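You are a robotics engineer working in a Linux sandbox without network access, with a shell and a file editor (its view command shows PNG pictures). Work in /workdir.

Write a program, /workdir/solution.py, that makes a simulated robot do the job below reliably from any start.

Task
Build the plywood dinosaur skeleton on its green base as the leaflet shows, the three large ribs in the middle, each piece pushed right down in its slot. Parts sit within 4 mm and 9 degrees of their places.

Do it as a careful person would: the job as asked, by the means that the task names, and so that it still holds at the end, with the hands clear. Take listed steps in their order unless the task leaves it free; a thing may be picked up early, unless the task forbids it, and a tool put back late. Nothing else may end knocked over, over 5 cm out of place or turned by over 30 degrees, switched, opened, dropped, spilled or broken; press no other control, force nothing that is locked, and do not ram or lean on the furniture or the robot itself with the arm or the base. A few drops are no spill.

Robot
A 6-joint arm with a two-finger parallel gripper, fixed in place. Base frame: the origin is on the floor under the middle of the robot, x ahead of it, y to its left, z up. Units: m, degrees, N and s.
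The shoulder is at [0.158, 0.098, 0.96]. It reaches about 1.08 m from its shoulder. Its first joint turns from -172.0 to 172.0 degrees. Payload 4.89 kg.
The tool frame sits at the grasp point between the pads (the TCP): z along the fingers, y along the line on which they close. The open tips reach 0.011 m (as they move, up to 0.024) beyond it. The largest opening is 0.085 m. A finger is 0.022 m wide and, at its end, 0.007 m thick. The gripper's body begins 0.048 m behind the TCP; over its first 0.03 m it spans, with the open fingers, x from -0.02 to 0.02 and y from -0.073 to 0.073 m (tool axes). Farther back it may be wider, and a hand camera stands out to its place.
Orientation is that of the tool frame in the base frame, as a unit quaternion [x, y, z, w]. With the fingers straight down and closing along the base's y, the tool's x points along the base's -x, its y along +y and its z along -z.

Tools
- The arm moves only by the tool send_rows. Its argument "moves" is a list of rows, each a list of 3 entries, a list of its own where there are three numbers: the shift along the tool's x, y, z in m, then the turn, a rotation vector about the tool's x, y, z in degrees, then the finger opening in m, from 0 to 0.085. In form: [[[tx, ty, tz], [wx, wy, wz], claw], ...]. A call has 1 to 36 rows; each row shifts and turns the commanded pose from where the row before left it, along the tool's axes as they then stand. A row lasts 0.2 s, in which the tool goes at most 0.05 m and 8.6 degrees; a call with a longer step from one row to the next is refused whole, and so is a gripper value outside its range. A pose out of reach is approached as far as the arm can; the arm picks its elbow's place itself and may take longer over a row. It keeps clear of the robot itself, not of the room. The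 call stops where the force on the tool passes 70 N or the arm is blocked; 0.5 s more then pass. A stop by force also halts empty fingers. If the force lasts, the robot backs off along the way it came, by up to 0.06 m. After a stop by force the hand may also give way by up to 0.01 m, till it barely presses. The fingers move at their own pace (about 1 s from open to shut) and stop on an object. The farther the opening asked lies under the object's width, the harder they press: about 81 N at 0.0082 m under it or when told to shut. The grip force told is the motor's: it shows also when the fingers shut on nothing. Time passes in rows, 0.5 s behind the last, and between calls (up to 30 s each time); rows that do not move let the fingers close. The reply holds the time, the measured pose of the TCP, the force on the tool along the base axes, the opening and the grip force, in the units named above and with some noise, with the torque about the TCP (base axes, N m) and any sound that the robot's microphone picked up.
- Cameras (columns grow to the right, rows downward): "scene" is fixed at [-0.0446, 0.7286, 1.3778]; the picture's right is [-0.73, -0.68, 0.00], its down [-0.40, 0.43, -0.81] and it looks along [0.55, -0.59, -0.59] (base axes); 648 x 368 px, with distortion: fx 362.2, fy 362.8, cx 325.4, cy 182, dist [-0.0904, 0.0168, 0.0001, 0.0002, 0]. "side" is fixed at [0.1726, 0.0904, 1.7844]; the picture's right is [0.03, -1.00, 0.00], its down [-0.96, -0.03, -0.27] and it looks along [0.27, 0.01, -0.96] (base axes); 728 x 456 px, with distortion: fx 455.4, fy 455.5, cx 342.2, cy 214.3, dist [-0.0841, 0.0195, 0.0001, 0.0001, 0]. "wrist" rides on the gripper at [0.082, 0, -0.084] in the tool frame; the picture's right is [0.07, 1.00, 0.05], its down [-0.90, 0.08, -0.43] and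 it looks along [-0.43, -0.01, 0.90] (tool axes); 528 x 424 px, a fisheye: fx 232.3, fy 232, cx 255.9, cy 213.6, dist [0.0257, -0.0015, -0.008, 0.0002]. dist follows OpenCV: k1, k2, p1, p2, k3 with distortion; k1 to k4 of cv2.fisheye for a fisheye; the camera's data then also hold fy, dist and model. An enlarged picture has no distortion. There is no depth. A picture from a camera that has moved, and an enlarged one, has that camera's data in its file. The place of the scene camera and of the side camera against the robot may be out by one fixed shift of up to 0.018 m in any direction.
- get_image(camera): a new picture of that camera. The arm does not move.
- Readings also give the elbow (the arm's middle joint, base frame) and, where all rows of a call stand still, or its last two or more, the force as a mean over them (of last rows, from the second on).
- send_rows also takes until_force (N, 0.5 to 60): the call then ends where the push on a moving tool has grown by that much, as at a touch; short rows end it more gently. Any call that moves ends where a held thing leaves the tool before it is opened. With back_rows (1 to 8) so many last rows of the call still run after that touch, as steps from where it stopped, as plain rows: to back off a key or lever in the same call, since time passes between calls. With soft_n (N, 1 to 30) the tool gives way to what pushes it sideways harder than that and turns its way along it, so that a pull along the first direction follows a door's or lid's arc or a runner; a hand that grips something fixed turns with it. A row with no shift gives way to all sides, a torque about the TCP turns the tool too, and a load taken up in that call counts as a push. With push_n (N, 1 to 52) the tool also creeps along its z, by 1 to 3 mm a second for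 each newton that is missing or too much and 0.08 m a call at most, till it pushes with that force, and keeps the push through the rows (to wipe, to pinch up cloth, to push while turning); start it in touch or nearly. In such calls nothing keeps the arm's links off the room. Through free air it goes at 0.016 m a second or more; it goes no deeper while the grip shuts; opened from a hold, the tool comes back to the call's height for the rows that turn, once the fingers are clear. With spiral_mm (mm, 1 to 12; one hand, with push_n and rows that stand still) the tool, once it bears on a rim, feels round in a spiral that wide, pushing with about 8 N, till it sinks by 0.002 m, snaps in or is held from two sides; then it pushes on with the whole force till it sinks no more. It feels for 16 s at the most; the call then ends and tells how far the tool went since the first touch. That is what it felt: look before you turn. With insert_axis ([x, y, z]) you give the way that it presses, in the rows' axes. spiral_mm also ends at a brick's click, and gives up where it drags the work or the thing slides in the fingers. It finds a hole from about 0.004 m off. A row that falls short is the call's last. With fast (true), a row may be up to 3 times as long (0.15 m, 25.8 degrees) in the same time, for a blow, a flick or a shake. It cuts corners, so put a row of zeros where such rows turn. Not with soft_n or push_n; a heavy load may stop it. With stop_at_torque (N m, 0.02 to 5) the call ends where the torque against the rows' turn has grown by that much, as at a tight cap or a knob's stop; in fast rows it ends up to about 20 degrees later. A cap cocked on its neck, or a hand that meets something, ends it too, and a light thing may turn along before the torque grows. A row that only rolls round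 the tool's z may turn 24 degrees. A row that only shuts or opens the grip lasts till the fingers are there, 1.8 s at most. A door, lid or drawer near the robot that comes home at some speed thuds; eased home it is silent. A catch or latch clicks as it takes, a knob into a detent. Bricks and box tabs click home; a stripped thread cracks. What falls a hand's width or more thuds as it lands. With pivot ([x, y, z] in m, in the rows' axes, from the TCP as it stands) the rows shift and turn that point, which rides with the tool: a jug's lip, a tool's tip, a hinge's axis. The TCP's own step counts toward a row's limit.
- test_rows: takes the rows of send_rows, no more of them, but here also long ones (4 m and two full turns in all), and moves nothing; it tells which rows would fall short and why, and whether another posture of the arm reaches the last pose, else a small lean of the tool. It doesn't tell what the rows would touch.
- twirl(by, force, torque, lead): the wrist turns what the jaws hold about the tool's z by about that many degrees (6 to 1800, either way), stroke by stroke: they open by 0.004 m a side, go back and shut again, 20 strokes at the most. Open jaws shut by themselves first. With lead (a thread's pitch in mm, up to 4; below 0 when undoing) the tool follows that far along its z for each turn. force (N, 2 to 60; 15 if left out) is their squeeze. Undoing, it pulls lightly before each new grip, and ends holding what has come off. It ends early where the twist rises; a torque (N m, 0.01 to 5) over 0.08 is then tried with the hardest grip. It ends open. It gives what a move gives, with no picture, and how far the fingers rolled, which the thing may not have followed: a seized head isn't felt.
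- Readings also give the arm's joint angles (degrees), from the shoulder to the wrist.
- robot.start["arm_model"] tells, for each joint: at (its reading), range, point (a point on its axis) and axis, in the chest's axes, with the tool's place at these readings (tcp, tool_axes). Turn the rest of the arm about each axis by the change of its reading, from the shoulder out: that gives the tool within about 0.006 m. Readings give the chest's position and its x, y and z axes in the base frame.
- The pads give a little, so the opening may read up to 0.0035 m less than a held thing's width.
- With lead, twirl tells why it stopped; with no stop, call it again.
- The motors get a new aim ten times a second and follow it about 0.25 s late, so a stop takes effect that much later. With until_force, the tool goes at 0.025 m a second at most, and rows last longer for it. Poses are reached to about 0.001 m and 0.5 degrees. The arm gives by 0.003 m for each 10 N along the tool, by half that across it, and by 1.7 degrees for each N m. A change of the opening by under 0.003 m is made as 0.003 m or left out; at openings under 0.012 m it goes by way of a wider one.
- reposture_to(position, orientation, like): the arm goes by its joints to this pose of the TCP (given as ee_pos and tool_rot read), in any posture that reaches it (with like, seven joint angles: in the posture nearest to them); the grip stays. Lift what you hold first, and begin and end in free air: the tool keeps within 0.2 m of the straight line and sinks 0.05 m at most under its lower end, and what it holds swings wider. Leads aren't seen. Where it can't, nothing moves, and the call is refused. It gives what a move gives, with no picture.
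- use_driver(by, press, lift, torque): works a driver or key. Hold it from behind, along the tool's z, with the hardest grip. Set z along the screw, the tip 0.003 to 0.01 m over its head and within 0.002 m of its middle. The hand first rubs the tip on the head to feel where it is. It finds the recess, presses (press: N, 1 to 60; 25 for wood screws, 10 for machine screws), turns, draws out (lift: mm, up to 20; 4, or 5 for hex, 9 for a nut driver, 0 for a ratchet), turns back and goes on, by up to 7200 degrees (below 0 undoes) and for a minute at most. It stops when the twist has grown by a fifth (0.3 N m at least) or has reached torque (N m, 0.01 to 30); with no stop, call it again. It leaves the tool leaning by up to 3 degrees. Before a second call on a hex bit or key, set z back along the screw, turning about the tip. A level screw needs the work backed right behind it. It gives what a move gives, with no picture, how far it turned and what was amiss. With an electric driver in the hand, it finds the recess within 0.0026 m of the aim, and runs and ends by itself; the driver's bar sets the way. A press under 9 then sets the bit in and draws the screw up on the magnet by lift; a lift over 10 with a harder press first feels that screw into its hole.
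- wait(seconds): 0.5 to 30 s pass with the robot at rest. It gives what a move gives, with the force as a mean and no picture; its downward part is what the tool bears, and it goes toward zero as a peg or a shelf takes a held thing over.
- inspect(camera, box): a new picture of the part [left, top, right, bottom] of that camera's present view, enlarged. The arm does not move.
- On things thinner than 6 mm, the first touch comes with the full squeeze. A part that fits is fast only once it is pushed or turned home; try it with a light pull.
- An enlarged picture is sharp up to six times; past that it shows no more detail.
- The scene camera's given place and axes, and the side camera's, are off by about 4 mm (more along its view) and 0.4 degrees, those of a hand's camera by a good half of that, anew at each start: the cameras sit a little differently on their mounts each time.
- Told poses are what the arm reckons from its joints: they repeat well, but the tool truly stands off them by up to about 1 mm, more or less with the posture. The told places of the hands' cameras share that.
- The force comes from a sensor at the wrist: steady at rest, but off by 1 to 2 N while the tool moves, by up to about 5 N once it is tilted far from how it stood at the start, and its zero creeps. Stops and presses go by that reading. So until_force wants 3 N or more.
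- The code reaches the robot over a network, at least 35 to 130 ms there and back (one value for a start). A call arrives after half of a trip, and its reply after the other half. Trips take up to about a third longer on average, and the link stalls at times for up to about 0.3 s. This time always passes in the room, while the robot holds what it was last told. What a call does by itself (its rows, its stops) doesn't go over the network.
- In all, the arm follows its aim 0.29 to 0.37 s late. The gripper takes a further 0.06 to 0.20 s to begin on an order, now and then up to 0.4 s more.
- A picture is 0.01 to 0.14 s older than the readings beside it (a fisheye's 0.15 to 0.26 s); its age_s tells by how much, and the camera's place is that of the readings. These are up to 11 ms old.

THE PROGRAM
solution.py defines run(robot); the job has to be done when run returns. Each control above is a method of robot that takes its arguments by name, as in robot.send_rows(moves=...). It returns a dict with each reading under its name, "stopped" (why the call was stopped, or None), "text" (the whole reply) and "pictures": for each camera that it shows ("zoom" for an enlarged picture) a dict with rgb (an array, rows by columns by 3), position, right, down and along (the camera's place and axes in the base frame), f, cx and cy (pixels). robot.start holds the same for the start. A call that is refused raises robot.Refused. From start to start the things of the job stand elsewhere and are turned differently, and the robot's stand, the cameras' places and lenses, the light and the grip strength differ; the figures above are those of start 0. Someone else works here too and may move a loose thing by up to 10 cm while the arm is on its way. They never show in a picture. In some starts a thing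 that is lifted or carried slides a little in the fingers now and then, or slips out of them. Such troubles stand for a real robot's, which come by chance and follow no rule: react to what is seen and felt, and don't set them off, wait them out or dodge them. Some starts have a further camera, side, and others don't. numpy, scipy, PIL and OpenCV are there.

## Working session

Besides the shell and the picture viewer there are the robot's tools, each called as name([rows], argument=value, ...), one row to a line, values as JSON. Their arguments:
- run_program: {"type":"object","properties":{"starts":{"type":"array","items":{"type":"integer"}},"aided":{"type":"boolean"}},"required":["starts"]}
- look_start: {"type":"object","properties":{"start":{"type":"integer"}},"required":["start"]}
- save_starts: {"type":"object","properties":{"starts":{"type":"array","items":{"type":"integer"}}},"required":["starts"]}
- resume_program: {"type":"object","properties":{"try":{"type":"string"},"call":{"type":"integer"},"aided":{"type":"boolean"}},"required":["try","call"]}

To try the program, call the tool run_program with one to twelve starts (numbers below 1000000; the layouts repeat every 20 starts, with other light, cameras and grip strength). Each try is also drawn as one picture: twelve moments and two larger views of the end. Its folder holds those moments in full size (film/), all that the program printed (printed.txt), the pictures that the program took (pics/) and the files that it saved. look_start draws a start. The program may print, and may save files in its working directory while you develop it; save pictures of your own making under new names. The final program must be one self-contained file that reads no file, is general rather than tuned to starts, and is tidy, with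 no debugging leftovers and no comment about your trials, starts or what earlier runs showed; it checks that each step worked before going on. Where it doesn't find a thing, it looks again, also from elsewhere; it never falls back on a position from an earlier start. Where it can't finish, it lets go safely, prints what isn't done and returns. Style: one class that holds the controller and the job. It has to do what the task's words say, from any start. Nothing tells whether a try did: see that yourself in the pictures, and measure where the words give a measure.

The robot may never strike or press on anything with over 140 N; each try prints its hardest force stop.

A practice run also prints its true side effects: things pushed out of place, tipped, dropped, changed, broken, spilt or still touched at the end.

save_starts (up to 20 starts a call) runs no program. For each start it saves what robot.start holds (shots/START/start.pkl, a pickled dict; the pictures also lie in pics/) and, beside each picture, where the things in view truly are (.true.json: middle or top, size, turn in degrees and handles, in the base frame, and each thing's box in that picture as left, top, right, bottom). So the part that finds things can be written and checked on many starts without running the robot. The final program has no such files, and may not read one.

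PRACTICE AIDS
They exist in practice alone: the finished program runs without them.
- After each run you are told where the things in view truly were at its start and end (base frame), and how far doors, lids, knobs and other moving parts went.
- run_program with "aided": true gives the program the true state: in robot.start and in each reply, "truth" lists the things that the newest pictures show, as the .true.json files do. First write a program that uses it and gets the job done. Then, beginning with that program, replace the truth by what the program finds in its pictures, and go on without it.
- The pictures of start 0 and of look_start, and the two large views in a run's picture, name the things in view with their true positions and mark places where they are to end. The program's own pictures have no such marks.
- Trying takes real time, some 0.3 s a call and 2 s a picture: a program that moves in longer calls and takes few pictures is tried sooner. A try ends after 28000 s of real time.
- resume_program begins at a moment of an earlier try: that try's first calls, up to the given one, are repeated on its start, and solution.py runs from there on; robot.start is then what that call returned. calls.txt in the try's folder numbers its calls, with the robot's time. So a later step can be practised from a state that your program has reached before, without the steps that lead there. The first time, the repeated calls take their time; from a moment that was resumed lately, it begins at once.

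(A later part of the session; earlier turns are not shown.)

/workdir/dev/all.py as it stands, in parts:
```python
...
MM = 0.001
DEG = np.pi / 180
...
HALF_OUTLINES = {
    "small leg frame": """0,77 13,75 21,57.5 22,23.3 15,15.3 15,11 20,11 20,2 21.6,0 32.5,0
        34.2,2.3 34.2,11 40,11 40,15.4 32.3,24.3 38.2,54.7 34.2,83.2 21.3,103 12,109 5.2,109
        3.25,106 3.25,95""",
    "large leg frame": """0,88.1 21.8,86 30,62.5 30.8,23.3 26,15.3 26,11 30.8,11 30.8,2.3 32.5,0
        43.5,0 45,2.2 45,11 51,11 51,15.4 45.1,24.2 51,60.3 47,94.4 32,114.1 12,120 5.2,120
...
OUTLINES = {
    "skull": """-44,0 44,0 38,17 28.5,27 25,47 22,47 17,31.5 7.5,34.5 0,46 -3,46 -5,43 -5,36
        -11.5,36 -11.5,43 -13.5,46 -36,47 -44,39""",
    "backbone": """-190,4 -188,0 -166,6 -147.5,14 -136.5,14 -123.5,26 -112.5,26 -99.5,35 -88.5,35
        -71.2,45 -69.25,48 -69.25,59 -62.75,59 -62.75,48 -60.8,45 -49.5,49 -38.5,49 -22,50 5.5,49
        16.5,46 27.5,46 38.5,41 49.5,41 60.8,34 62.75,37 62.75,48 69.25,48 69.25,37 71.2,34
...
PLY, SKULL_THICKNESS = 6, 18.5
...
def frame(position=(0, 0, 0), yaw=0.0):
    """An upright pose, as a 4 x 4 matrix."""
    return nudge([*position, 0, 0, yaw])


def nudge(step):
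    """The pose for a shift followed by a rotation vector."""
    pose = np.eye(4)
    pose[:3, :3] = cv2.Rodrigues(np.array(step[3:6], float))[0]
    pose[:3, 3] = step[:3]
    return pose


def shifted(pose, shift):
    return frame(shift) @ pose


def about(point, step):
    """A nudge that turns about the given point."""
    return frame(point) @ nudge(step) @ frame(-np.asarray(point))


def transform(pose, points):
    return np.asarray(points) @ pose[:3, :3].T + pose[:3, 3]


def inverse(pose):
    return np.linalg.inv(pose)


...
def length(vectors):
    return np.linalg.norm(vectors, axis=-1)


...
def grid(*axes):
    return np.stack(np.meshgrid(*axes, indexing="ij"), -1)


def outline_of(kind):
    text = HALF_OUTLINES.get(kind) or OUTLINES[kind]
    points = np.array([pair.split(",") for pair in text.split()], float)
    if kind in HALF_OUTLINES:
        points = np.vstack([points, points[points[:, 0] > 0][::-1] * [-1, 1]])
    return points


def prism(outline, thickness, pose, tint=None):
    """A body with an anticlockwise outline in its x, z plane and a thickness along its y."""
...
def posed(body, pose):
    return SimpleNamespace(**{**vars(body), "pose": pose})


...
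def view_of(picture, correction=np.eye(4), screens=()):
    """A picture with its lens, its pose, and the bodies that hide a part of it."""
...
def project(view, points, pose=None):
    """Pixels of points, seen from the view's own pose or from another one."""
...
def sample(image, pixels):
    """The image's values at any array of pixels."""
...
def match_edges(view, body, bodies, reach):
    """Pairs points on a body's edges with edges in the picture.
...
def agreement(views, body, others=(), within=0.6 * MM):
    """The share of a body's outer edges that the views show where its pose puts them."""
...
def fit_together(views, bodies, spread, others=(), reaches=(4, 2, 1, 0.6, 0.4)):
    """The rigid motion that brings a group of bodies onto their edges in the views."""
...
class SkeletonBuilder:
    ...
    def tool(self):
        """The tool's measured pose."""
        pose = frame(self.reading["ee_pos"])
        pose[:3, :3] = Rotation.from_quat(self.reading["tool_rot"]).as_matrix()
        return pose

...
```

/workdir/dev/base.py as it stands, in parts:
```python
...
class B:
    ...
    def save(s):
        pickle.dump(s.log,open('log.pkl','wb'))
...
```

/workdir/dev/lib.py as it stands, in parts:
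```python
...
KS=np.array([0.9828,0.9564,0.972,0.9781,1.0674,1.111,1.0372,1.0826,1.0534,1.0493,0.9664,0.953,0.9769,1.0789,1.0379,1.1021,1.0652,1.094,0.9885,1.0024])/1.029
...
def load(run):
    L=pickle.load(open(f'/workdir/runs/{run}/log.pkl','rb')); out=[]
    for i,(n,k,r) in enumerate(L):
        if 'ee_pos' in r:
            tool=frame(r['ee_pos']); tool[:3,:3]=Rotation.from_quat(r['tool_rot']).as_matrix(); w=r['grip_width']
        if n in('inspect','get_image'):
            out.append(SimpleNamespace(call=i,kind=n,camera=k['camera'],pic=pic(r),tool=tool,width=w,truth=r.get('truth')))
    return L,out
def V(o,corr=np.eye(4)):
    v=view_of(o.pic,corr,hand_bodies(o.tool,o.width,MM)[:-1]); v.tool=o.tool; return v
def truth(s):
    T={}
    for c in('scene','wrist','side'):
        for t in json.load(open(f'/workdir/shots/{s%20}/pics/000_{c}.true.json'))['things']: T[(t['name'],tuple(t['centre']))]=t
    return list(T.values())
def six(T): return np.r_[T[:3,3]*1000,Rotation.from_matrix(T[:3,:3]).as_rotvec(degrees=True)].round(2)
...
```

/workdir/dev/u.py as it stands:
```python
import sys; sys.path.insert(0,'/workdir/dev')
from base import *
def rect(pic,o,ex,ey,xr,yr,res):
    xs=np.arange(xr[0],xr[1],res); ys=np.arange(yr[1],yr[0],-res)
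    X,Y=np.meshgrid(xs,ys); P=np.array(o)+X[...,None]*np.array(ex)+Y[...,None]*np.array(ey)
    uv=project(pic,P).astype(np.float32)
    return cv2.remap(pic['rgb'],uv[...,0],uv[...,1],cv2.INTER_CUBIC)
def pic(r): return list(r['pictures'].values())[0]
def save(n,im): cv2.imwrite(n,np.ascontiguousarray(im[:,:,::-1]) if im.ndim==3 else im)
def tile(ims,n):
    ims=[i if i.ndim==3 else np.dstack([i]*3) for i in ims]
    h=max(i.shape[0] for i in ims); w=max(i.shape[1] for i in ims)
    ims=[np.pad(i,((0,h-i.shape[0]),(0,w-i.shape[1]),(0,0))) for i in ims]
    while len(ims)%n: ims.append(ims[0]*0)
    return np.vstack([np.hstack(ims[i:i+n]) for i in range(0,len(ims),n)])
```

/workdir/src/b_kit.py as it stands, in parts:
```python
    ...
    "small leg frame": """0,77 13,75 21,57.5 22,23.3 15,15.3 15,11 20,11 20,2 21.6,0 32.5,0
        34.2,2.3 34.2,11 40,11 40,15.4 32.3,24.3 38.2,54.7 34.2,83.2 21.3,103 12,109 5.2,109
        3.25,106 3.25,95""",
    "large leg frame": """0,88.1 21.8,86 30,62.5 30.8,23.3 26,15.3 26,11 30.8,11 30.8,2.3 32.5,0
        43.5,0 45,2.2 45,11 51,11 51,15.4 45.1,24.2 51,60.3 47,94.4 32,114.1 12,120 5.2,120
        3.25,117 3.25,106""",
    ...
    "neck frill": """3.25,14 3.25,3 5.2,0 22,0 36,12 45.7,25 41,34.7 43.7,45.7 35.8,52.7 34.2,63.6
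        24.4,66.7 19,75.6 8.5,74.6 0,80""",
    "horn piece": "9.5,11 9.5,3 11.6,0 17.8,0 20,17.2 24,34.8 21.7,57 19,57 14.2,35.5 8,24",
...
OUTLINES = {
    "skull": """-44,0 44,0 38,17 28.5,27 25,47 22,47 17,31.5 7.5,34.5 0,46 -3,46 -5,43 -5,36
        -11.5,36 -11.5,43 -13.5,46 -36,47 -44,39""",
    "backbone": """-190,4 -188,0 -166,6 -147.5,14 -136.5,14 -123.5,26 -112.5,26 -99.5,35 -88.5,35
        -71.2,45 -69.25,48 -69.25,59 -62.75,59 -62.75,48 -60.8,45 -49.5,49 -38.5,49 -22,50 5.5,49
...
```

View /workdir/dev/a.png

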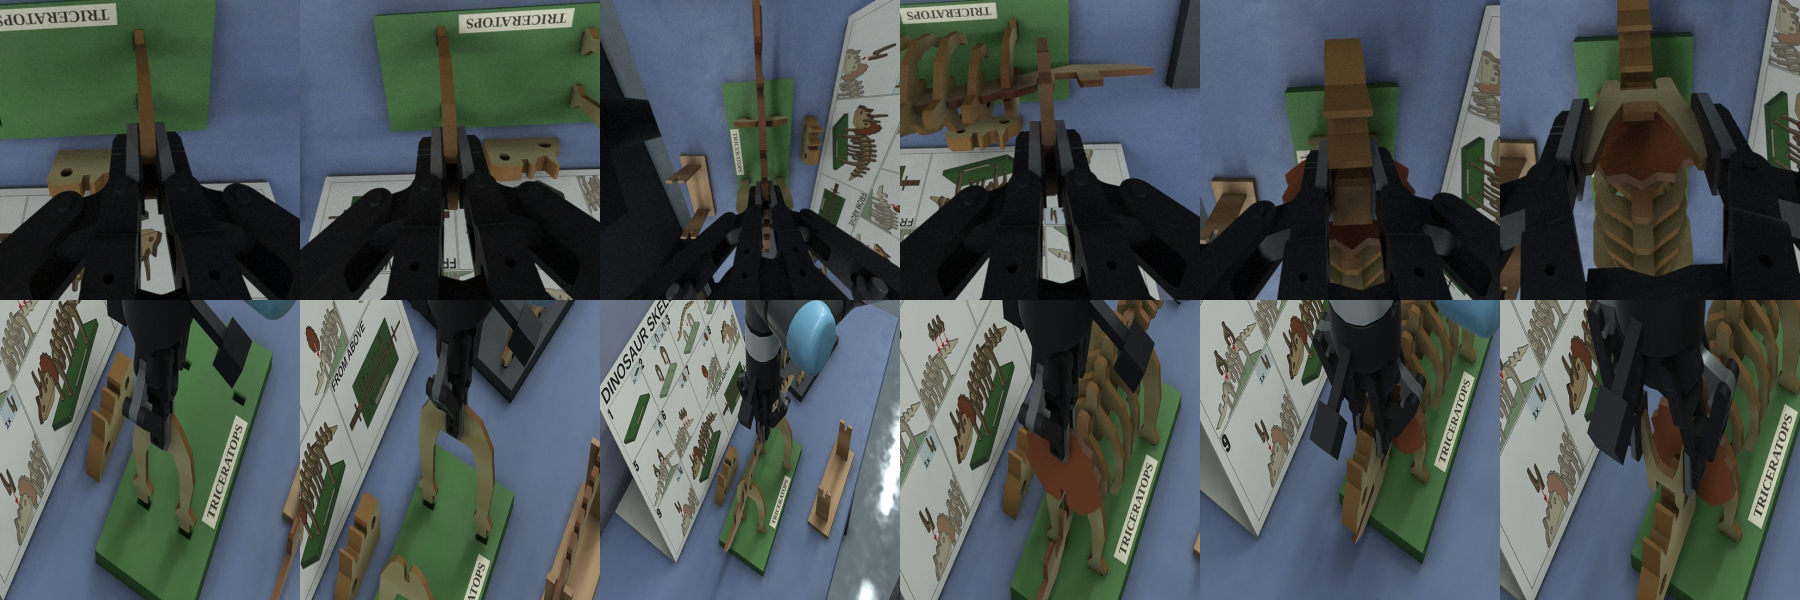

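```bash
cd /workdir/dev && ls ../runs; python3 - <<'E'
from lib import *
import os
for d in sorted(glob.glob('../runs/00[5-7]*')):
    L=pickle.load(open(d+'/log.pkl','rb'))
    for i,e in enumerate(L):
        r=e[-1]
        if r.get('pictures') and i:
            p=pic(r); t=[x for x in r.get('truth') or [] if x['centre'][2]>0.95]
            if t: print(d[-10:],i,e[0],p['rgb'].shape,round(p['f']),np.round(p['position'],2),[(x['name'],x['centre'],x['yaw'],x['tilt'],x['size']) for x in t])
L,out=load('011_start4')
print(out[-1].truth[:3]); print([(t['name'],t['tilt'],t['size']) for t in out[-1].truth])
E
ls
```

```text
002_start1
003_start0
004_start0
005_start0
006_start0
007_start0
009_start0
009_start15
009_start4
010_start4
011_start4
005_start0 1 small leg frame (372, 648, 3) 1043 [-0.04  0.73  1.38] [('small leg frame', [0.203, 0.429, 1.101], 133.0, 25, [0.076, 0.006, 0.104])]
005_start0 2 large leg frame w (424, 528, 3) 232 [0.3  0.57 1.14] [('large leg frame', [0.341, 0.502, 0.991], 118.0, 0, [0.097, 0.006, 0.115])]
005_start0 3 large leg frame (372, 648, 3) 940 [-0.04  0.73  1.38] [('large leg frame', [0.202, 0.427, 1.096], 133.0, 25, [0.097, 0.006, 0.115])]
005_start0 4 neck frill w (424, 528, 3) 232 [0.2  0.52 1.14] [('neck frill', [0.24, 0.447, 1.006], 118.0, 0, [0.087, 0.006, 0.076])]
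005_start0 5 neck frill (372, 648, 3) 1131 [-0.04  0.73  1.38] [('neck frill', [0.206, 0.432, 1.111], 133.0, 25, [0.087, 0.006, 0.076])]
005_start0 6 horn piece w (424, 528, 3) 232 [0.18 0.44 1.14] [('horn piece', [0.218, 0.368, 1.038], 118.0, 0, [0.046, 0.006, 0.054])]
005_start0 7 horn piece (372, 648, 3) 1478 [-0.04  0.73  1.38] [('horn piece', [0.216, 0.441, 1.14], 133.0, 25, [0.046, 0.006, 0.054])]
005_start0 8 dinosaur skull w (424, 528, 3) 232 [0.44 0.63 1.14] [('dinosaur skull', [0.437, 0.553, 1.023], -90.0, 0, [0.084, 0.018, 0.045])]
005_start0 9 dinosaur skull (372, 648, 3) 1334 [-0.04  0.73  1.38] [('dinosaur skull', [0.211, 0.436, 1.125], -47.0, 25, [0.084, 0.018, 0.045])]
005_start0 10 dinosaur skull under (372, 648, 3) 2498 [-0.04  0.73  1.38] [('dinosaur skull', [0.229, 0.396, 1.199], -47.0, 85, [0.084, 0.018, 0.045])]
005_start0 11 dinosaur backbone w (424, 528, 3) 232 [0.31 0.24 1.14] [('dinosaur backbone', [0.358, 0.172, 1.011], -53.0, 0, [0.361, 0.006, 0.075])]
005_start0 12 dinosaur backbone (372, 648, 3) 527 [-0.04  0.73  1.38] [('dinosaur backbone', [0.207, 0.434, 1.115], -47.0, 25, [0.361, 0.006, 0.075])]
005_start0 13 dinosaur backbone-0.12 (372, 648, 3) 1327 [-0.04  0.73  1.38] [('dinosaur backbone', [0.207, 0.434, 1.115], -47.0, 25, [0.361, 0.006, 0.075])]
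005_start0 14 dinosaur backbone0 (372, 648, 3) 1043 [-0.04  0.73  1.38] [('dinosaur backbone', [0.207, 0.434, 1.115], -47.0, 25, [0.361, 0.006, 0.075])]
005_start0 15 dinosaur backbone0.12 (372, 648, 3) 764 [-0.04  0.73  1.38] [('dinosaur backbone', [0.207, 0.434, 1.115], -47.0, 25, [0.361, 0.006, 0.075])]
005_start0 16 large rib w (424, 528, 3) 232 [0.62 0.04 1.14] [('large rib', [0.676, -0.018, 0.995], 130.0, 0, [0.076, 0.006, 0.093])]
005_start0 17 large rib (372, 648, 3) 1103 [-0.04  0.73  1.38] [('large rib', [0.2, 0.427, 1.095], 133.0, 24, [0.076, 0.006, 0.093])]
005_start0 18 small rib w (424, 528, 3) 232 [0.58 0.01 1.13] [('small rib', [0.632, -0.054, 1.004], 130.0, 1, [0.059, 0.006, 0.074])]
005_start0 19 small rib (372, 648, 3) 1282 [-0.04  0.73  1.38] [('small rib', [0.205, 0.432, 1.109], 133.0, 25, [0.059, 0.006, 0.074])]
005_start0 20 tail bone w (424, 528, 3) 232 [ 0.53 -0.02  1.13] [('tail bone', [0.578, -0.079, 1.021], 130.0, 0, [0.04, 0.006, 0.042])]
005_start0 21 tail bone (372, 648, 3) 1705 [-0.04  0.73  1.38] [('tail bone', [0.211, 0.436, 1.124], 133.0, 25, [0.04, 0.006, 0.042])]
005_start0 22 gripper (372, 648, 3) 915 [-0.04  0.73  1.38] [('tail bone', [0.211, 0.437, 1.074], -137.0, 25, [0.04, 0.006, 0.042])]
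005_start0 23 gripper2 (372, 648, 3) 566 [-0.04  0.73  1.38] [('tail bone', [0.211, 0.436, 1.024], 133.0, 25, [0.04, 0.006, 0.042])]
006_start0 1 small leg frame (372, 648, 3) 1084 [-0.04  0.73  1.38] [('small leg frame', [0.179, 0.489, 1.116], -137.0, 35, [0.076, 0.006, 0.104])]
006_start0 2 large leg frame w (424, 528, 3) 232 [0.3  0.57 1.14] [('large leg frame', [0.341, 0.502, 0.991], 118.0, 0, [0.097, 0.006, 0.115])]
006_start0 3 large leg frame (372, 648, 3) 1001 [-0.04  0.73  1.38] [('large leg frame', [0.177, 0.491, 1.112], -137.0, 35, [0.097, 0.006, 0.115])]
006_start0 4 neck frill w (424, 528, 3) 232 [0.2  0.52 1.14] [('neck frill', [0.24, 0.447, 1.007], 118.0, 0, [0.087, 0.006, 0.076])]
006_start0 5 neck frill (372, 648, 3) 1333 [-0.04  0.73  1.38] [('neck frill', [0.183, 0.484, 1.125], -137.0, 35, [0.087, 0.006, 0.076])]
006_start0 6 horn piece w (424, 528, 3) 232 [0.18 0.44 1.14] [('horn piece', [0.217, 0.368, 1.039], 118.0, 0, [0.046, 0.006, 0.054])]
006_start0 7 horn piece (372, 648, 3) 1642 [-0.04  0.73  1.38] [('horn piece', [0.214, 0.389, 1.062], 139.0, 8, [0.046, 0.006, 0.054])]
007_start0 1 horn piece (372, 648, 3) 1642 [-0.04  0.73  1.38] [('horn piece', [0.195, 0.47, 1.149], -137.0, 36, [0.046, 0.006, 0.054])]
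007_start0 2 dinosaur skull w (424, 528, 3) 232 [0.44 0.63 1.14] [('dinosaur skull', [0.436, 0.552, 1.024], -90.0, 0, [0.084, 0.018, 0.045])]
007_start0 3 dinosaur skull (372, 648, 3) 1796 [-0.04  0.73  1.38] [('dinosaur skull', [0.187, 0.477, 1.134], 45.0, 36, [0.084, 0.018, 0.045])]
007_start0 4 dinosaur skull under (372, 648, 3) 2052 [-0.04  0.73  1.38] [('dinosaur skull', [0.178, 0.486, 1.126], 46.0, 100, [0.084, 0.018, 0.045])]
007_start0 5 dinosaur backbone w (424, 528, 3) 232 [0.31 0.24 1.13] [('dinosaur backbone', [0.357, 0.172, 1.011], -53.0, 0, [0.361, 0.006, 0.075])]
007_start0 6 dinosaur backbone (372, 648, 3) 690 [-0.04  0.73  1.38] [('dinosaur backbone', [0.182, 0.485, 1.123], 43.0, 35, [0.361, 0.006, 0.075])]
007_start0 7 dinosaur backbone-0.12 (372, 648, 3) 1519 [-0.04  0.73  1.38] [('dinosaur backbone', [0.182, 0.485, 1.123], 43.0, 35, [0.361, 0.006, 0.075])]
007_start0 8 dinosaur backbone0 (372, 648, 3) 1545 [-0.04  0.73  1.38] [('dinosaur backbone', [0.182, 0.485, 1.123], 43.0, 35, [0.361, 0.006, 0.075])]
007_start0 9 dinosaur backbone0.12 (372, 648, 3) 1519 [-0.04  0.73  1.38] [('dinosaur backbone', [0.182, 0.485, 1.123], 43.0, 35, [0.361, 0.006, 0.075])]
007_start0 10 large rib w (424, 528, 3) 232 [0.63 0.04 1.13] [('large rib', [0.677, -0.018, 0.996], 130.0, 0, [0.076, 0.006, 0.093])]
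007_start0 11 large rib (372, 648, 3) 1169 [-0.04  0.73  1.38] [('large rib', [0.18, 0.49, 1.116], -137.0, 35, [0.076, 0.006, 0.093])]
007_start0 12 small rib w (424, 528, 3) 232 [0.58 0.01 1.13] [('small rib', [0.633, -0.055, 1.005], 130.0, 0, [0.059, 0.006, 0.074])]
007_start0 13 small rib (372, 648, 3) 1360 [-0.04  0.73  1.38] [('small rib', [0.184, 0.486, 1.123], -137.0, 35, [0.059, 0.006, 0.074])]
007_start0 14 tail bone w (424, 528, 3) 232 [ 0.53 -0.01  1.14] [('tail bone', [0.578, -0.078, 1.021], 130.0, 0, [0.04, 0.006, 0.042])]
007_start0 15 tail bone (372, 648, 3) 1899 [-0.04  0.73  1.38] [('tail bone', [0.193, 0.48, 1.138], -137.0, 35, [0.04, 0.006, 0.042])]
007_start0 16 tips (372, 648, 3) 2075 [-0.04  0.73  1.38] [('tail bone', [0.191, 0.48, 1.088], -47.0, 35, [0.04, 0.006, 0.042])]
007_start0 17 gripper (372, 648, 3) 1101 [-0.04  0.73  1.38] [('tail bone', [0.191, 0.48, 1.088], -47.0, 35, [0.04, 0.006, 0.042])]
007_start0 18 gripper2 (372, 648, 3) 728 [-0.04  0.73  1.38] [('tail bone', [0.193, 0.48, 1.038], -137.0, 35, [0.04, 0.006, 0.042])]
[{'name': 'small leg frame', 'centre': [0.495, 0.135, 0.808], 'size': [0.083, 0.006, 0.113], 'yaw': 16.0, 'tilt': 0, 'foot_top_z': [0.751, 0.864]}, {'name': 'large leg frame', 'centre': [0.533, 0.004, 0.813], 'size': [0.106, 0.006, 0.124], 'yaw': 16.0, 'tilt': 0, 'foot_top_z': [0.751, 0.876]}, {'name': 'large rib', 'centre': [0.507, 0.092, 0.848], 'size': [0.083, 0.006, 0.101], 'yaw': 16.0, 'tilt': 0, 'foot_top_z': [0.798, 0.898]}]
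[('small leg frame', 0, [0.083, 0.006, 0.113]), ('large leg frame', 0, [0.106, 0.006, 0.124]), ('large rib', 0, [0.083, 0.006, 0.101]), ('large rib', 0, [0.083, 0.006, 0.101]), ('large rib', 0, [0.083, 0.006, 0.101]), ('small rib', 0, [0.064, 0.006, 0.08]), ('small rib', 0, [0.064, 0.006, 0.08]), ('tail bone', 0, [0.044, 0.006, 0.046]), ('tail bone', 0, [0.044, 0.006, 0.046]), ('tail bone', 0, [0.044, 0.006, 0.046]), ('neck frill', 0, [0.095, 0.006, 0.083]), ('horn piece', 0, [0.05, 0.006, 0.059]), ('dinosaur skull', 0, [0.091, 0.019, 0.049]), ('dinosaur backbone', 0, [0.392, 0.006, 0.081]), ('skeleton base', 0, [0.259, 0.124, 0.017]), ('leg holder', 0, [0.207, 0.239, 0.017])]
a.png
all.py
b.png
base.py
e1.py
e2.py
e3.py
e4.py
holders.py
leaf.png
lib.py
logwrap.py
m_scene.png
m_side.png
m_wrist.png
mk.sh
parts.png
sizes.py
t1.py
t2.py
t3.py
t4.py
t5.py
tab.py
u.py
v1.py
v2.py
v3.py
v4.py
```

```bash
cd /workdir/dev && cat > t6.py <<'E'
from lib import *
k=KS[0]*MM
sel={'006_start0':[1,3,5],'007_start0':[1,3,6,7,8,9,11,13,15]}
data={}
for d,ii in sel.items():
    L=pickle.load(open(f'../runs/{d}/log.pkl','rb'))
    for i in ii:
        r=L[i][-1]; t=[x for x in r['truth'] if x['centre'][2]>0.95][0]
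        kind=t['name'].replace('dinosaur ','')
        data.setdefault(kind,[t,[]])[1].append(view_of(pic(r)))
ims=[]
res={}
for kind,(t,views) in data.items():
    b=prism(outline_of(kind)*k,(SKULL_THICKNESS if kind=='skull' else PLY)*k,np.eye(4),'wood')
    best=None
    for yaw in (0,180):
        for s in (1,-1):
            b.pose=frame(t['centre'],(t['yaw']+yaw)*DEG)@nudge([0,0,0,s*t['tilt']*DEG,0,0])@frame(-b.middle)
            if abs(b.pose[:3,1]@views[0].pose[:3,2])<0.8: continue
            p=fit_together(views,[b],(5,5,5,2,2,2),(),(8,6,4,2,1,1,0.6,0.4))@b.pose
            a=agreement(views,posed(b,p))
            if best is None or a>best[0]: best=(a,p)
    b.pose=best[1]; print(kind,round(best[0],2),(transform(b.pose,b.middle)-t['centre']).round(4))
    res[kind]=(b,views)
pickle.dump(res,open('faceon.pkl','wb'))
def rectify(b,v,z=6,m=4):
    side=np.sign(transform(inverse(b.pose),v.pose[:3,3])[1])
    lo,hi=b.low/k-m,b.high/k+m
    g=grid(np.arange(hi[2],lo[2],-1/z),np.arange(lo[0],hi[0],1/z))
    P=np.stack([g[...,1]*k,0*g[...,0]+side*b.thickness/2,g[...,0]*k],-1)
    im=np.clip(sample(v.rgb,project(v,transform(b.pose,P)))*1.4,0,255).astype(np.uint8)
    o=b.outline/k; q=np.c_[(o[:,0]-lo[0])*z,(hi[2]-o[:,1])*z]
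    cv2.polylines(im,[(q*16).astype(np.int32)],True,(0,255,255),1,cv2.LINE_AA,4)
    return im
save('a.png',np.vstack([np.pad(x,((0,0),(0,1400-x.shape[1]),(0,0))) for x in [np.hstack([np.pad(i,((0,400-i.shape[0]),(0,0),(0,0))) for i in [rectify(res[n][0],res[n][1][0]) for n in ('skull','horn piece','tail bone')]]),rectify(res['backbone'][0],res['backbone'][1][0],3.5)]]))
E
python3 t6.py
```

```text
small leg frame 0.66 [-0.0029  0.0143  0.0044]
large leg frame 0.59 [-0.004   0.0147  0.0052]
neck frill 0.86 [-0.0031  0.0151  0.0041]
horn piece 0.79 [-0.0041  0.0166  0.0064]
skull 0.74 [ 0.0021  0.0106 -0.0004]
backbone 0.85 [-0.003   0.0153  0.0057]
large rib 0.75 [-0.0033  0.0148  0.0051]
small rib 0.82 [-0.0037  0.0154  0.0059]
tail bone 0.73 [-0.0034  0.015   0.0049]
```

View /workdir/dev/a.png

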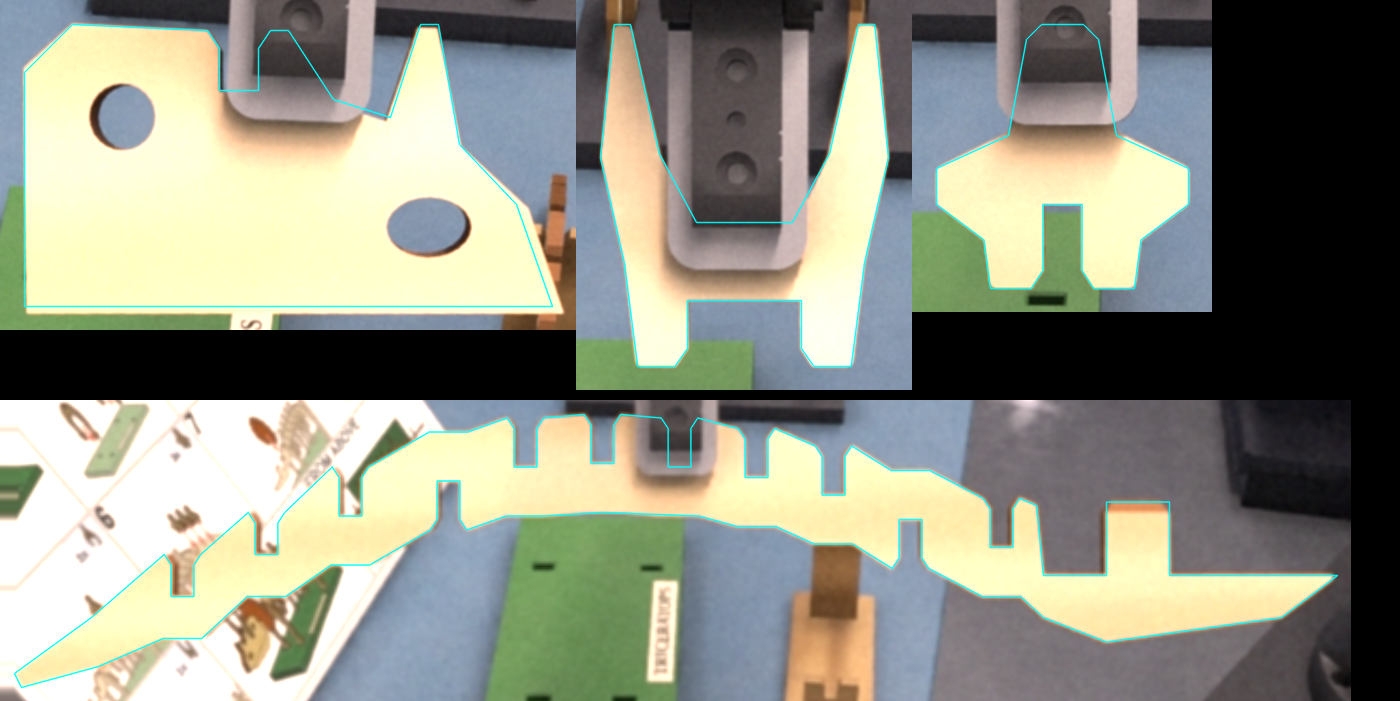

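```bash
cd /workdir/dev && cat > t7.py <<'E'
from lib import *
from scipy.optimize import least_squares
res=pickle.load(open('faceon.pkl','rb')); k=KS[0]*MM
b=res['skull'][0]; b.pose=shifted(b.pose,[-0.0055,0.0044,0.0054])
out={}
for kind,(b,views) in res.items():
    text=HALF_OUTLINES.get(kind) or OUTLINES[kind]
    P0=np.array([p.split(',') for p in text.split()],float); half=kind in HALF_OUTLINES
    def full(P):
        if not half: return P
        P=P.copy(); P[P0[:,0]==0,0]=0
        return np.vstack([P,P[P0[:,0]>0][::-1]*[-1,1]])
    x=np.zeros(6+P0.size); pose0=b.pose; mid=b.middle
    S=np.r_[np.array([1,1,1])*MM,np.array([.5,1,.5])*DEG,np.full(P0.size,0.5 if kind!='skull' else 1)]
    def un(x): y=x*S; return pose0@about(mid,y[:6]),full(P0+y[6:].reshape(-1,2))*k
    for reach in (2,1,0.8,0.6,0.5):
        pose,O=un(x); bb=prism(O,b.thickness,pose); bb.tint='wood'; M=[]
        for v in views:
            loc,tg,nm,_=match_edges(v,bb,[bb],reach*MM)
            D=np.roll(O,-1,0)-O; t=np.clip(((loc[:,None,::2]-O)*D).sum(-1)/(D*D).sum(-1),0,1)
            e=length(O+t[...,None]*D-loc[:,None,::2]).argmin(1); t=t[np.arange(len(e)),e]
            ok=sample(v.tints['wood'],tg-3*nm)>0.12
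            M.append((v,e[ok],t[ok],loc[ok,1],tg[ok],nm[ok]))
        def f(x):
            pose,O=un(x); r=[]
            for v,e,t,y,tg,nm in M:
                q=O[e]+(np.roll(O,-1,0)-O)[e]*t[:,None]
                r.append(((project(v,transform(pose,np.c_[q[:,0],y,q[:,1]]))-tg)*nm).sum(1)/0.3)
            Q=O/k; Q0=full(P0)
            g=[(Q[:,1].min()-Q0[:,1].min())*20]+([(Q[:,0].min()+Q[:,0].max())*10,(Q[0,1]-Q[1,1])*20] if kind=='skull' else [])
            return np.r_[np.concatenate(r),x,g]
        x=least_squares(f,x,loss='soft_l1',max_nfev=15).x
    P=P0+(x*S)[6:].reshape(-1,2); pose,O=un(x)
    print(kind,six(inverse(pose0)@pose))
    print('   ',' '.join(f'{a:g},{c:g}'+(f'>{p:.1f},{q:.1f}' if np.hypot(p-a,q-c)>0.3 else '') for (a,c),(p,q) in zip(P0,P) if kind!='backbone' or np.hypot(p-a,q-c)>0.45))
E
python3 t7.py
```

```text
small leg frame [ 0.05 -0.24  0.02  0.15 -0.05 -0.82]
    0,77 13,75 21,57.5>21.1,57.2 22,23.3 15,15.3 15,11 20,11 20,2 21.6,0 32.5,0 34.2,2.3 34.2,11 40,11 40,15.4 32.3,24.3 38.2,54.7 34.2,83.2 21.3,103>21.2,103.3 12,109>13.0,109.4 5.2,109 3.25,106 3.25,95
large leg frame [-0.   -0.27  0.08  0.06 -0.02 -0.22]
    0,88.1 21.8,86 30,62.5 30.8,23.3 26,15.3>27.0,15.8 26,11 30.8,11 30.8,2.3 32.5,0 43.5,0 45,2.2 45,11 51,11 51,15.4 45.1,24.2 51,60.3>51.0,60.6 47,94.4>47.0,94.0 32,114.1 12,120>12.1,120.3 5.2,120 3.25,117 3.25,106
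neck frill [ 0.07  0.11  0.04  0.14 -0.08 -0.02]
    3.25,14 3.25,3>2.8,3.7 5.2,0 22,0 36,12 45.7,25 41,34.7 43.7,45.7 35.8,52.7 34.2,63.6 24.4,66.7 19,75.6>18.8,76.0 8.5,74.6>8.6,74.2 0,80
horn piece [-0.02  0.12  0.    0.2   0.02  0.32]
    9.5,11 9.5,3 11.6,0 17.8,0 20,17.2 24,34.8 21.7,57>22.0,56.8 19,57 14.2,35.5 8,24>9.3,23.8
skull [ 0.83  1.48 -0.23  3.43  0.01 -0.09]
    -44,0>-44.6,0.0 44,0>45.0,0.0 38,17>37.0,17.5 28.5,27>26.3,27.2 25,47>22.3,46.3 22,47>19.0,46.4 17,31.5>15.4,30.9 7.5,34.5>7.3,33.1 0,46 -3,46 -5,43 -5,36 -11.5,36>-12.4,36.0 -11.5,43>-12.5,41.3 -13.5,46>-14.8,45.9 -36,47>-36.9,47.0 -44,39>-44.9,39.9
backbone [ 0.04 -0.29 -0.01 -0.32  0.    0.13]
    -166,6>-166.6,5.9 -123.5,26>-124.6,25.9 -112.5,26>-106.7,25.7 -99.5,35>-100.6,34.8 -88.5,35>-87.3,35.1 -22,50>-23.8,50.2 5.5,49>6.5,48.6 97.2,54>97.7,53.9 95.25,51>96.3,51.8 95.25,40>96.3,39.6 5.2,77>5.3,77.6 3.25,63>3.2,60.6 -3.25,63>-3.3,60.7
large rib [-0.04 -0.07  0.01 -0.31  0.13 -0.26]
    3.25,62 3.25,51 5.2,48 10.7,48>11.1,48.0 12.9,57.8 24.8,54 30,38.5 30,19.6 23.3,0>24.2,0.1 32,0 40,18.5 40,43.3 28.8,65 7,80>6.8,79.7 7,94 4,97
small rib [-0.07 -0.46  0.05 -0.36  0.29 -1.28]
    3.25,42 3.25,31>3.2,31.4 5.2,28>4.6,27.9 10.8,28 12.9,37.5 19.3,33.8>19.1,34.0 21.1,26.2>21.0,25.8 21.1,13.6 14.3,0 23,0 31,12.8 31,29.7 22.4,45>22.2,45.4 7,60>7.5,60.4 7,74 4,77
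tail bone [ 0.01 -0.13  0.02  0.01 -0.02  0.18]
    3.25,14 3.25,3 5.2,0 12,0 13.1,8.1 21,14 21,20 9,25.5>9.0,26.1 6,41.5 3.5,44
```

```bash
cd /workdir/dev && cat > t8.py <<'E'
from lib import *
res=pickle.load(open('faceon.pkl','rb'))
def rectify(b,v,k,z=6,m=5):
    side=np.sign(transform(inverse(b.pose),v.pose[:3,3])[1])
    lo,hi=b.low/k-m,b.high/k+m
    g=grid(np.arange(hi[2],lo[2],-1/z),np.arange(lo[0],hi[0],1/z))
    P=np.stack([g[...,1]*k,0*g[...,0]+side*b.thickness/2,g[...,0]*k],-1)
    im=sample(v.rgb,project(v,transform(b.pose,P))); im=np.clip(im*240/np.percentile(im,98),0,255).astype(np.uint8)
    o=b.outline/k; q=np.c_[(o[:,0]-lo[0])*z,(hi[2]-o[:,1])*z]
    cv2.polylines(im,[(q*16).astype(np.int32)],True,(0,255,255),1,cv2.LINE_AA,4)
    return im
b,vs=res['skull']; b.pose=shifted(b.pose,[-0.0055,0.0044,0.0054]); k0=KS[0]*MM
b=prism(outline_of('skull')*k0,SKULL_THICKNESS*k0,b.pose,'wood')
ims=[rectify(b,vs[0],k0)]
L,out=load('011_start4'); k=KS[4]*MM
corr=nudge([0.0004,-0.0014,-0.0033,.2*DEG,-.1*DEG,-.1*DEG])
s=prism(outline_of('skull')*k,SKULL_THICKNESS*k,frame([.6045,.119,.7464],104.6*DEG),'wood')
idx=[i for i,o in enumerate(out) if o.camera=='scene' and o.kind=='inspect']
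for v in (V(out[idx[2]-1],corr),V(out[idx[3]-1],corr)):
    p=fit_together([v],[s],(2,2,1,.5,.5,2))@s.pose; ims.append(rectify(posed(s,p),v,k))
L7=pickle.load(open('../runs/007_start0/log.pkl','rb')); ims.append(pic(L7[4][-1])['rgb'][:342,30:618])
save('a.png',tile(ims,2))
E
python3 t8.py
```

```text
(no output)
```

View /workdir/dev/a.png

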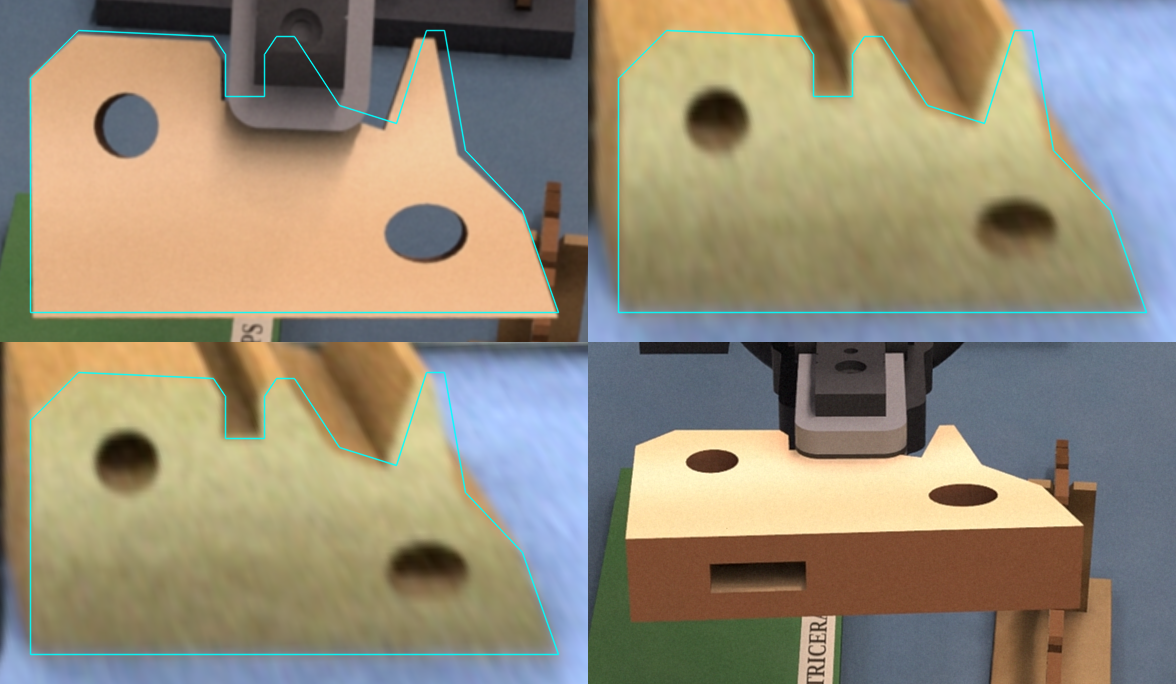

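```bash
cd /workdir && python3 - <<'E'
import re
s=open('src/b_kit.py').read()
s=s.replace('''-44,0 44,0 38,17 28.5,27 25,47 22,47 17,31.5 7.5,34.5 0,46 -3,46 -5,43 -5,36
        -11.5,36 -11.5,43 -13.5,46 -36,47 -44,39''','''-44,0 44,0 38,17.5 27,27 23,46.5 20,46.5 15,31.5 7.5,34 0,46 -3,46 -5,43 -5,36
        -11.5,36 -11.5,43 -13.5,46 -36,47 -44,39.5''')
s=s.replace('21.3,103 12,109','21.2,103.2 12.6,109').replace('30.8,23.3 26,15.3 26,11','30.8,23.3 26.6,15.5 26.6,11').replace('51,60.3 47,94.4','51,60.5 47,94.2')
s=s.replace('30,19.6 23.3,0','30,19.6 24,0').replace('19,75.6 8.5,74.6','19,76 8.6,74.3').replace('9,25.5','9,26')
s=s.replace('-123.5,26 -112.5,26 -99.5,35 -88.5,35','-124,26 -112.5,26 -100,35 -88,35')
open('src/b_kit.py','w').write(s)
E
cd dev && cat > t7.py <<'E'
from lib import *
from scipy.optimize import least_squares
res=pickle.load(open('faceon.pkl','rb')); k0=KS[0]*MM; k=KS[4]*MM
b=res['skull'][0]; b.pose=shifted(b.pose,[-0.0055,0.0044,0.0054])@frame([0,0,-0.0007])
L,out=load('011_start4')
corr=nudge([0.0004,-0.0014,-0.0033,.2*DEG,-.1*DEG,-.1*DEG])
idx=[i for i,o in enumerate(out) if o.camera=='scene' and o.kind=='inspect']
def inst(kind,o,pick=None):
    v=V(o,corr); c=[t for t in o.truth if t['name'].endswith(kind)]
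    t=min(c,key=lambda t:length(np.array(t['centre'])[:2]-o.tool[:2,3]))
    b=prism(outline_of(kind)*k,(SKULL_THICKNESS if kind=='skull' else PLY)*k,np.eye(4),'wood')
    b.pose=frame(t['centre'],(t['yaw']+180)*DEG)@frame(-b.middle)
    b.pose=fit_together([v],[b],(1,1,1,.5,.5,.5))@b.pose
    return (b.pose,v,k,b.thickness)
for kind,j,extra in (('skull',24,[idx[1]-1,idx[2]-1,idx[3]-1,idx[23]-1,len(out)-1]),('horn piece',26,[]),('tail bone',16,[idx[18]-2,idx[20]-2,idx[21]+2])):
    I=[(res[kind][0].pose,res[kind][1][0],k0,res[kind][0].thickness)]+[inst(kind,out[i]) for i in [idx[j]-2,idx[j]-1,idx[j+1]+2]+extra]
    text=HALF_OUTLINES.get(kind) or OUTLINES[kind]
    P0=np.array([p.split(',') for p in text.split()],float); half=kind in HALF_OUTLINES
    def full(P):
        return np.vstack([P,P[P0[:,0]>0][::-1]*[-1,1]]) if half else P
    n=6*len(I)+1; x=np.zeros(n+P0.size)
    S=np.r_[np.tile(np.r_[np.ones(3)*MM*.7,np.ones(3)*.3*DEG],len(I)),0.02,np.full(P0.size,0.7)]
    for reach in (2,1,0.85,0.85,0.6,0.5):
        y=x*S; O=full(P0+y[n:].reshape(-1,2)); M=[]; mid=np.array([0,0,0.025])
        for i,(p,v,kk,th) in enumerate(I):
            bb=prism(O*kk,th*(1+y[n-1]),p@about(mid,y[6*i:6*i+6])); bb.tint='wood'
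            loc,tg,nm,_=match_edges(v,bb,[bb],reach*MM); q=loc[:,None,::2]/kk
            D=np.roll(O,-1,0)-O; t=np.clip(((q-O)*D).sum(-1)/(D*D).sum(-1),0,1)
            e=length(O+t[...,None]*D-q).argmin(1); t=t[np.arange(len(e)),e]
            M.append((e,t,loc[:,1]/(1+y[n-1]),tg,nm))
        def f(x):
            y=x*S; O=full(P0+y[n:].reshape(-1,2)); r=[]
            for i,((p,v,kk,th),(e,t,yy,tg,nm)) in enumerate(zip(I,M)):
                q=(O[e]+(np.roll(O,-1,0)-O)[e]*t[:,None])*kk
                r.append(((project(v,transform(p@about(mid,y[6*i:6*i+6]),np.c_[q[:,0],yy*(1+y[n-1]),q[:,1]]))-tg)*nm).sum(1)/0.4)
            g=[O[:,1].min()*20]+([(O[:,0].min()+44)*10,(O[:,0].max()-44)*10,(O[0,1]-O[1,1])*20] if kind=='skull' else [])
            r=np.concatenate(r); return np.r_[np.sign(r)*np.sqrt(np.log1p(r*r)),x,g]
        x=least_squares(f,x,max_nfev=12).x
    P=P0+(x*S)[n:].reshape(-1,2)
    print(kind,(x*S)[n-1],' '.join(f'{a:g},{c:g}'+(f'>{p:.1f},{q:.1f}' if np.hypot(p-a,q-c)>0.25 else '') for (a,c),(p,q) in zip(P0,P)))
E
python3 t7.py
```

```text
skull 0.002150655419716485 -44,0>-43.7,0.1 44,0 38,17.5>38.1,17.1 27,27 23,46.5>23.2,46.2 20,46.5>20.1,46.2 15,31.5>15.0,31.0 7.5,34>6.2,34.3 0,46>-0.8,45.1 -3,46>-4.0,45.4 -5,43>-5.7,43.1 -5,36>-5.6,36.1 -11.5,36>-12.2,35.8 -11.5,43>-12.2,42.9 -13.5,46>-13.9,45.8 -36,47 -44,39.5>-44.0,40.0
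horn piece 0.003323955365248121 9.5,11 9.5,3 11.6,0 17.8,0 20,17.2 24,34.8 21.7,57>22.0,56.8 19,57 14.2,35.5>14.0,35.3 8,24>7.9,21.8
tail bone 0.010957386671913982 3.25,14 3.25,3 5.2,0 12,0 13.1,8.1 21,14 21,20 9,26 6,41.5>6.0,41.1 3.5,44>3.1,44.1
```

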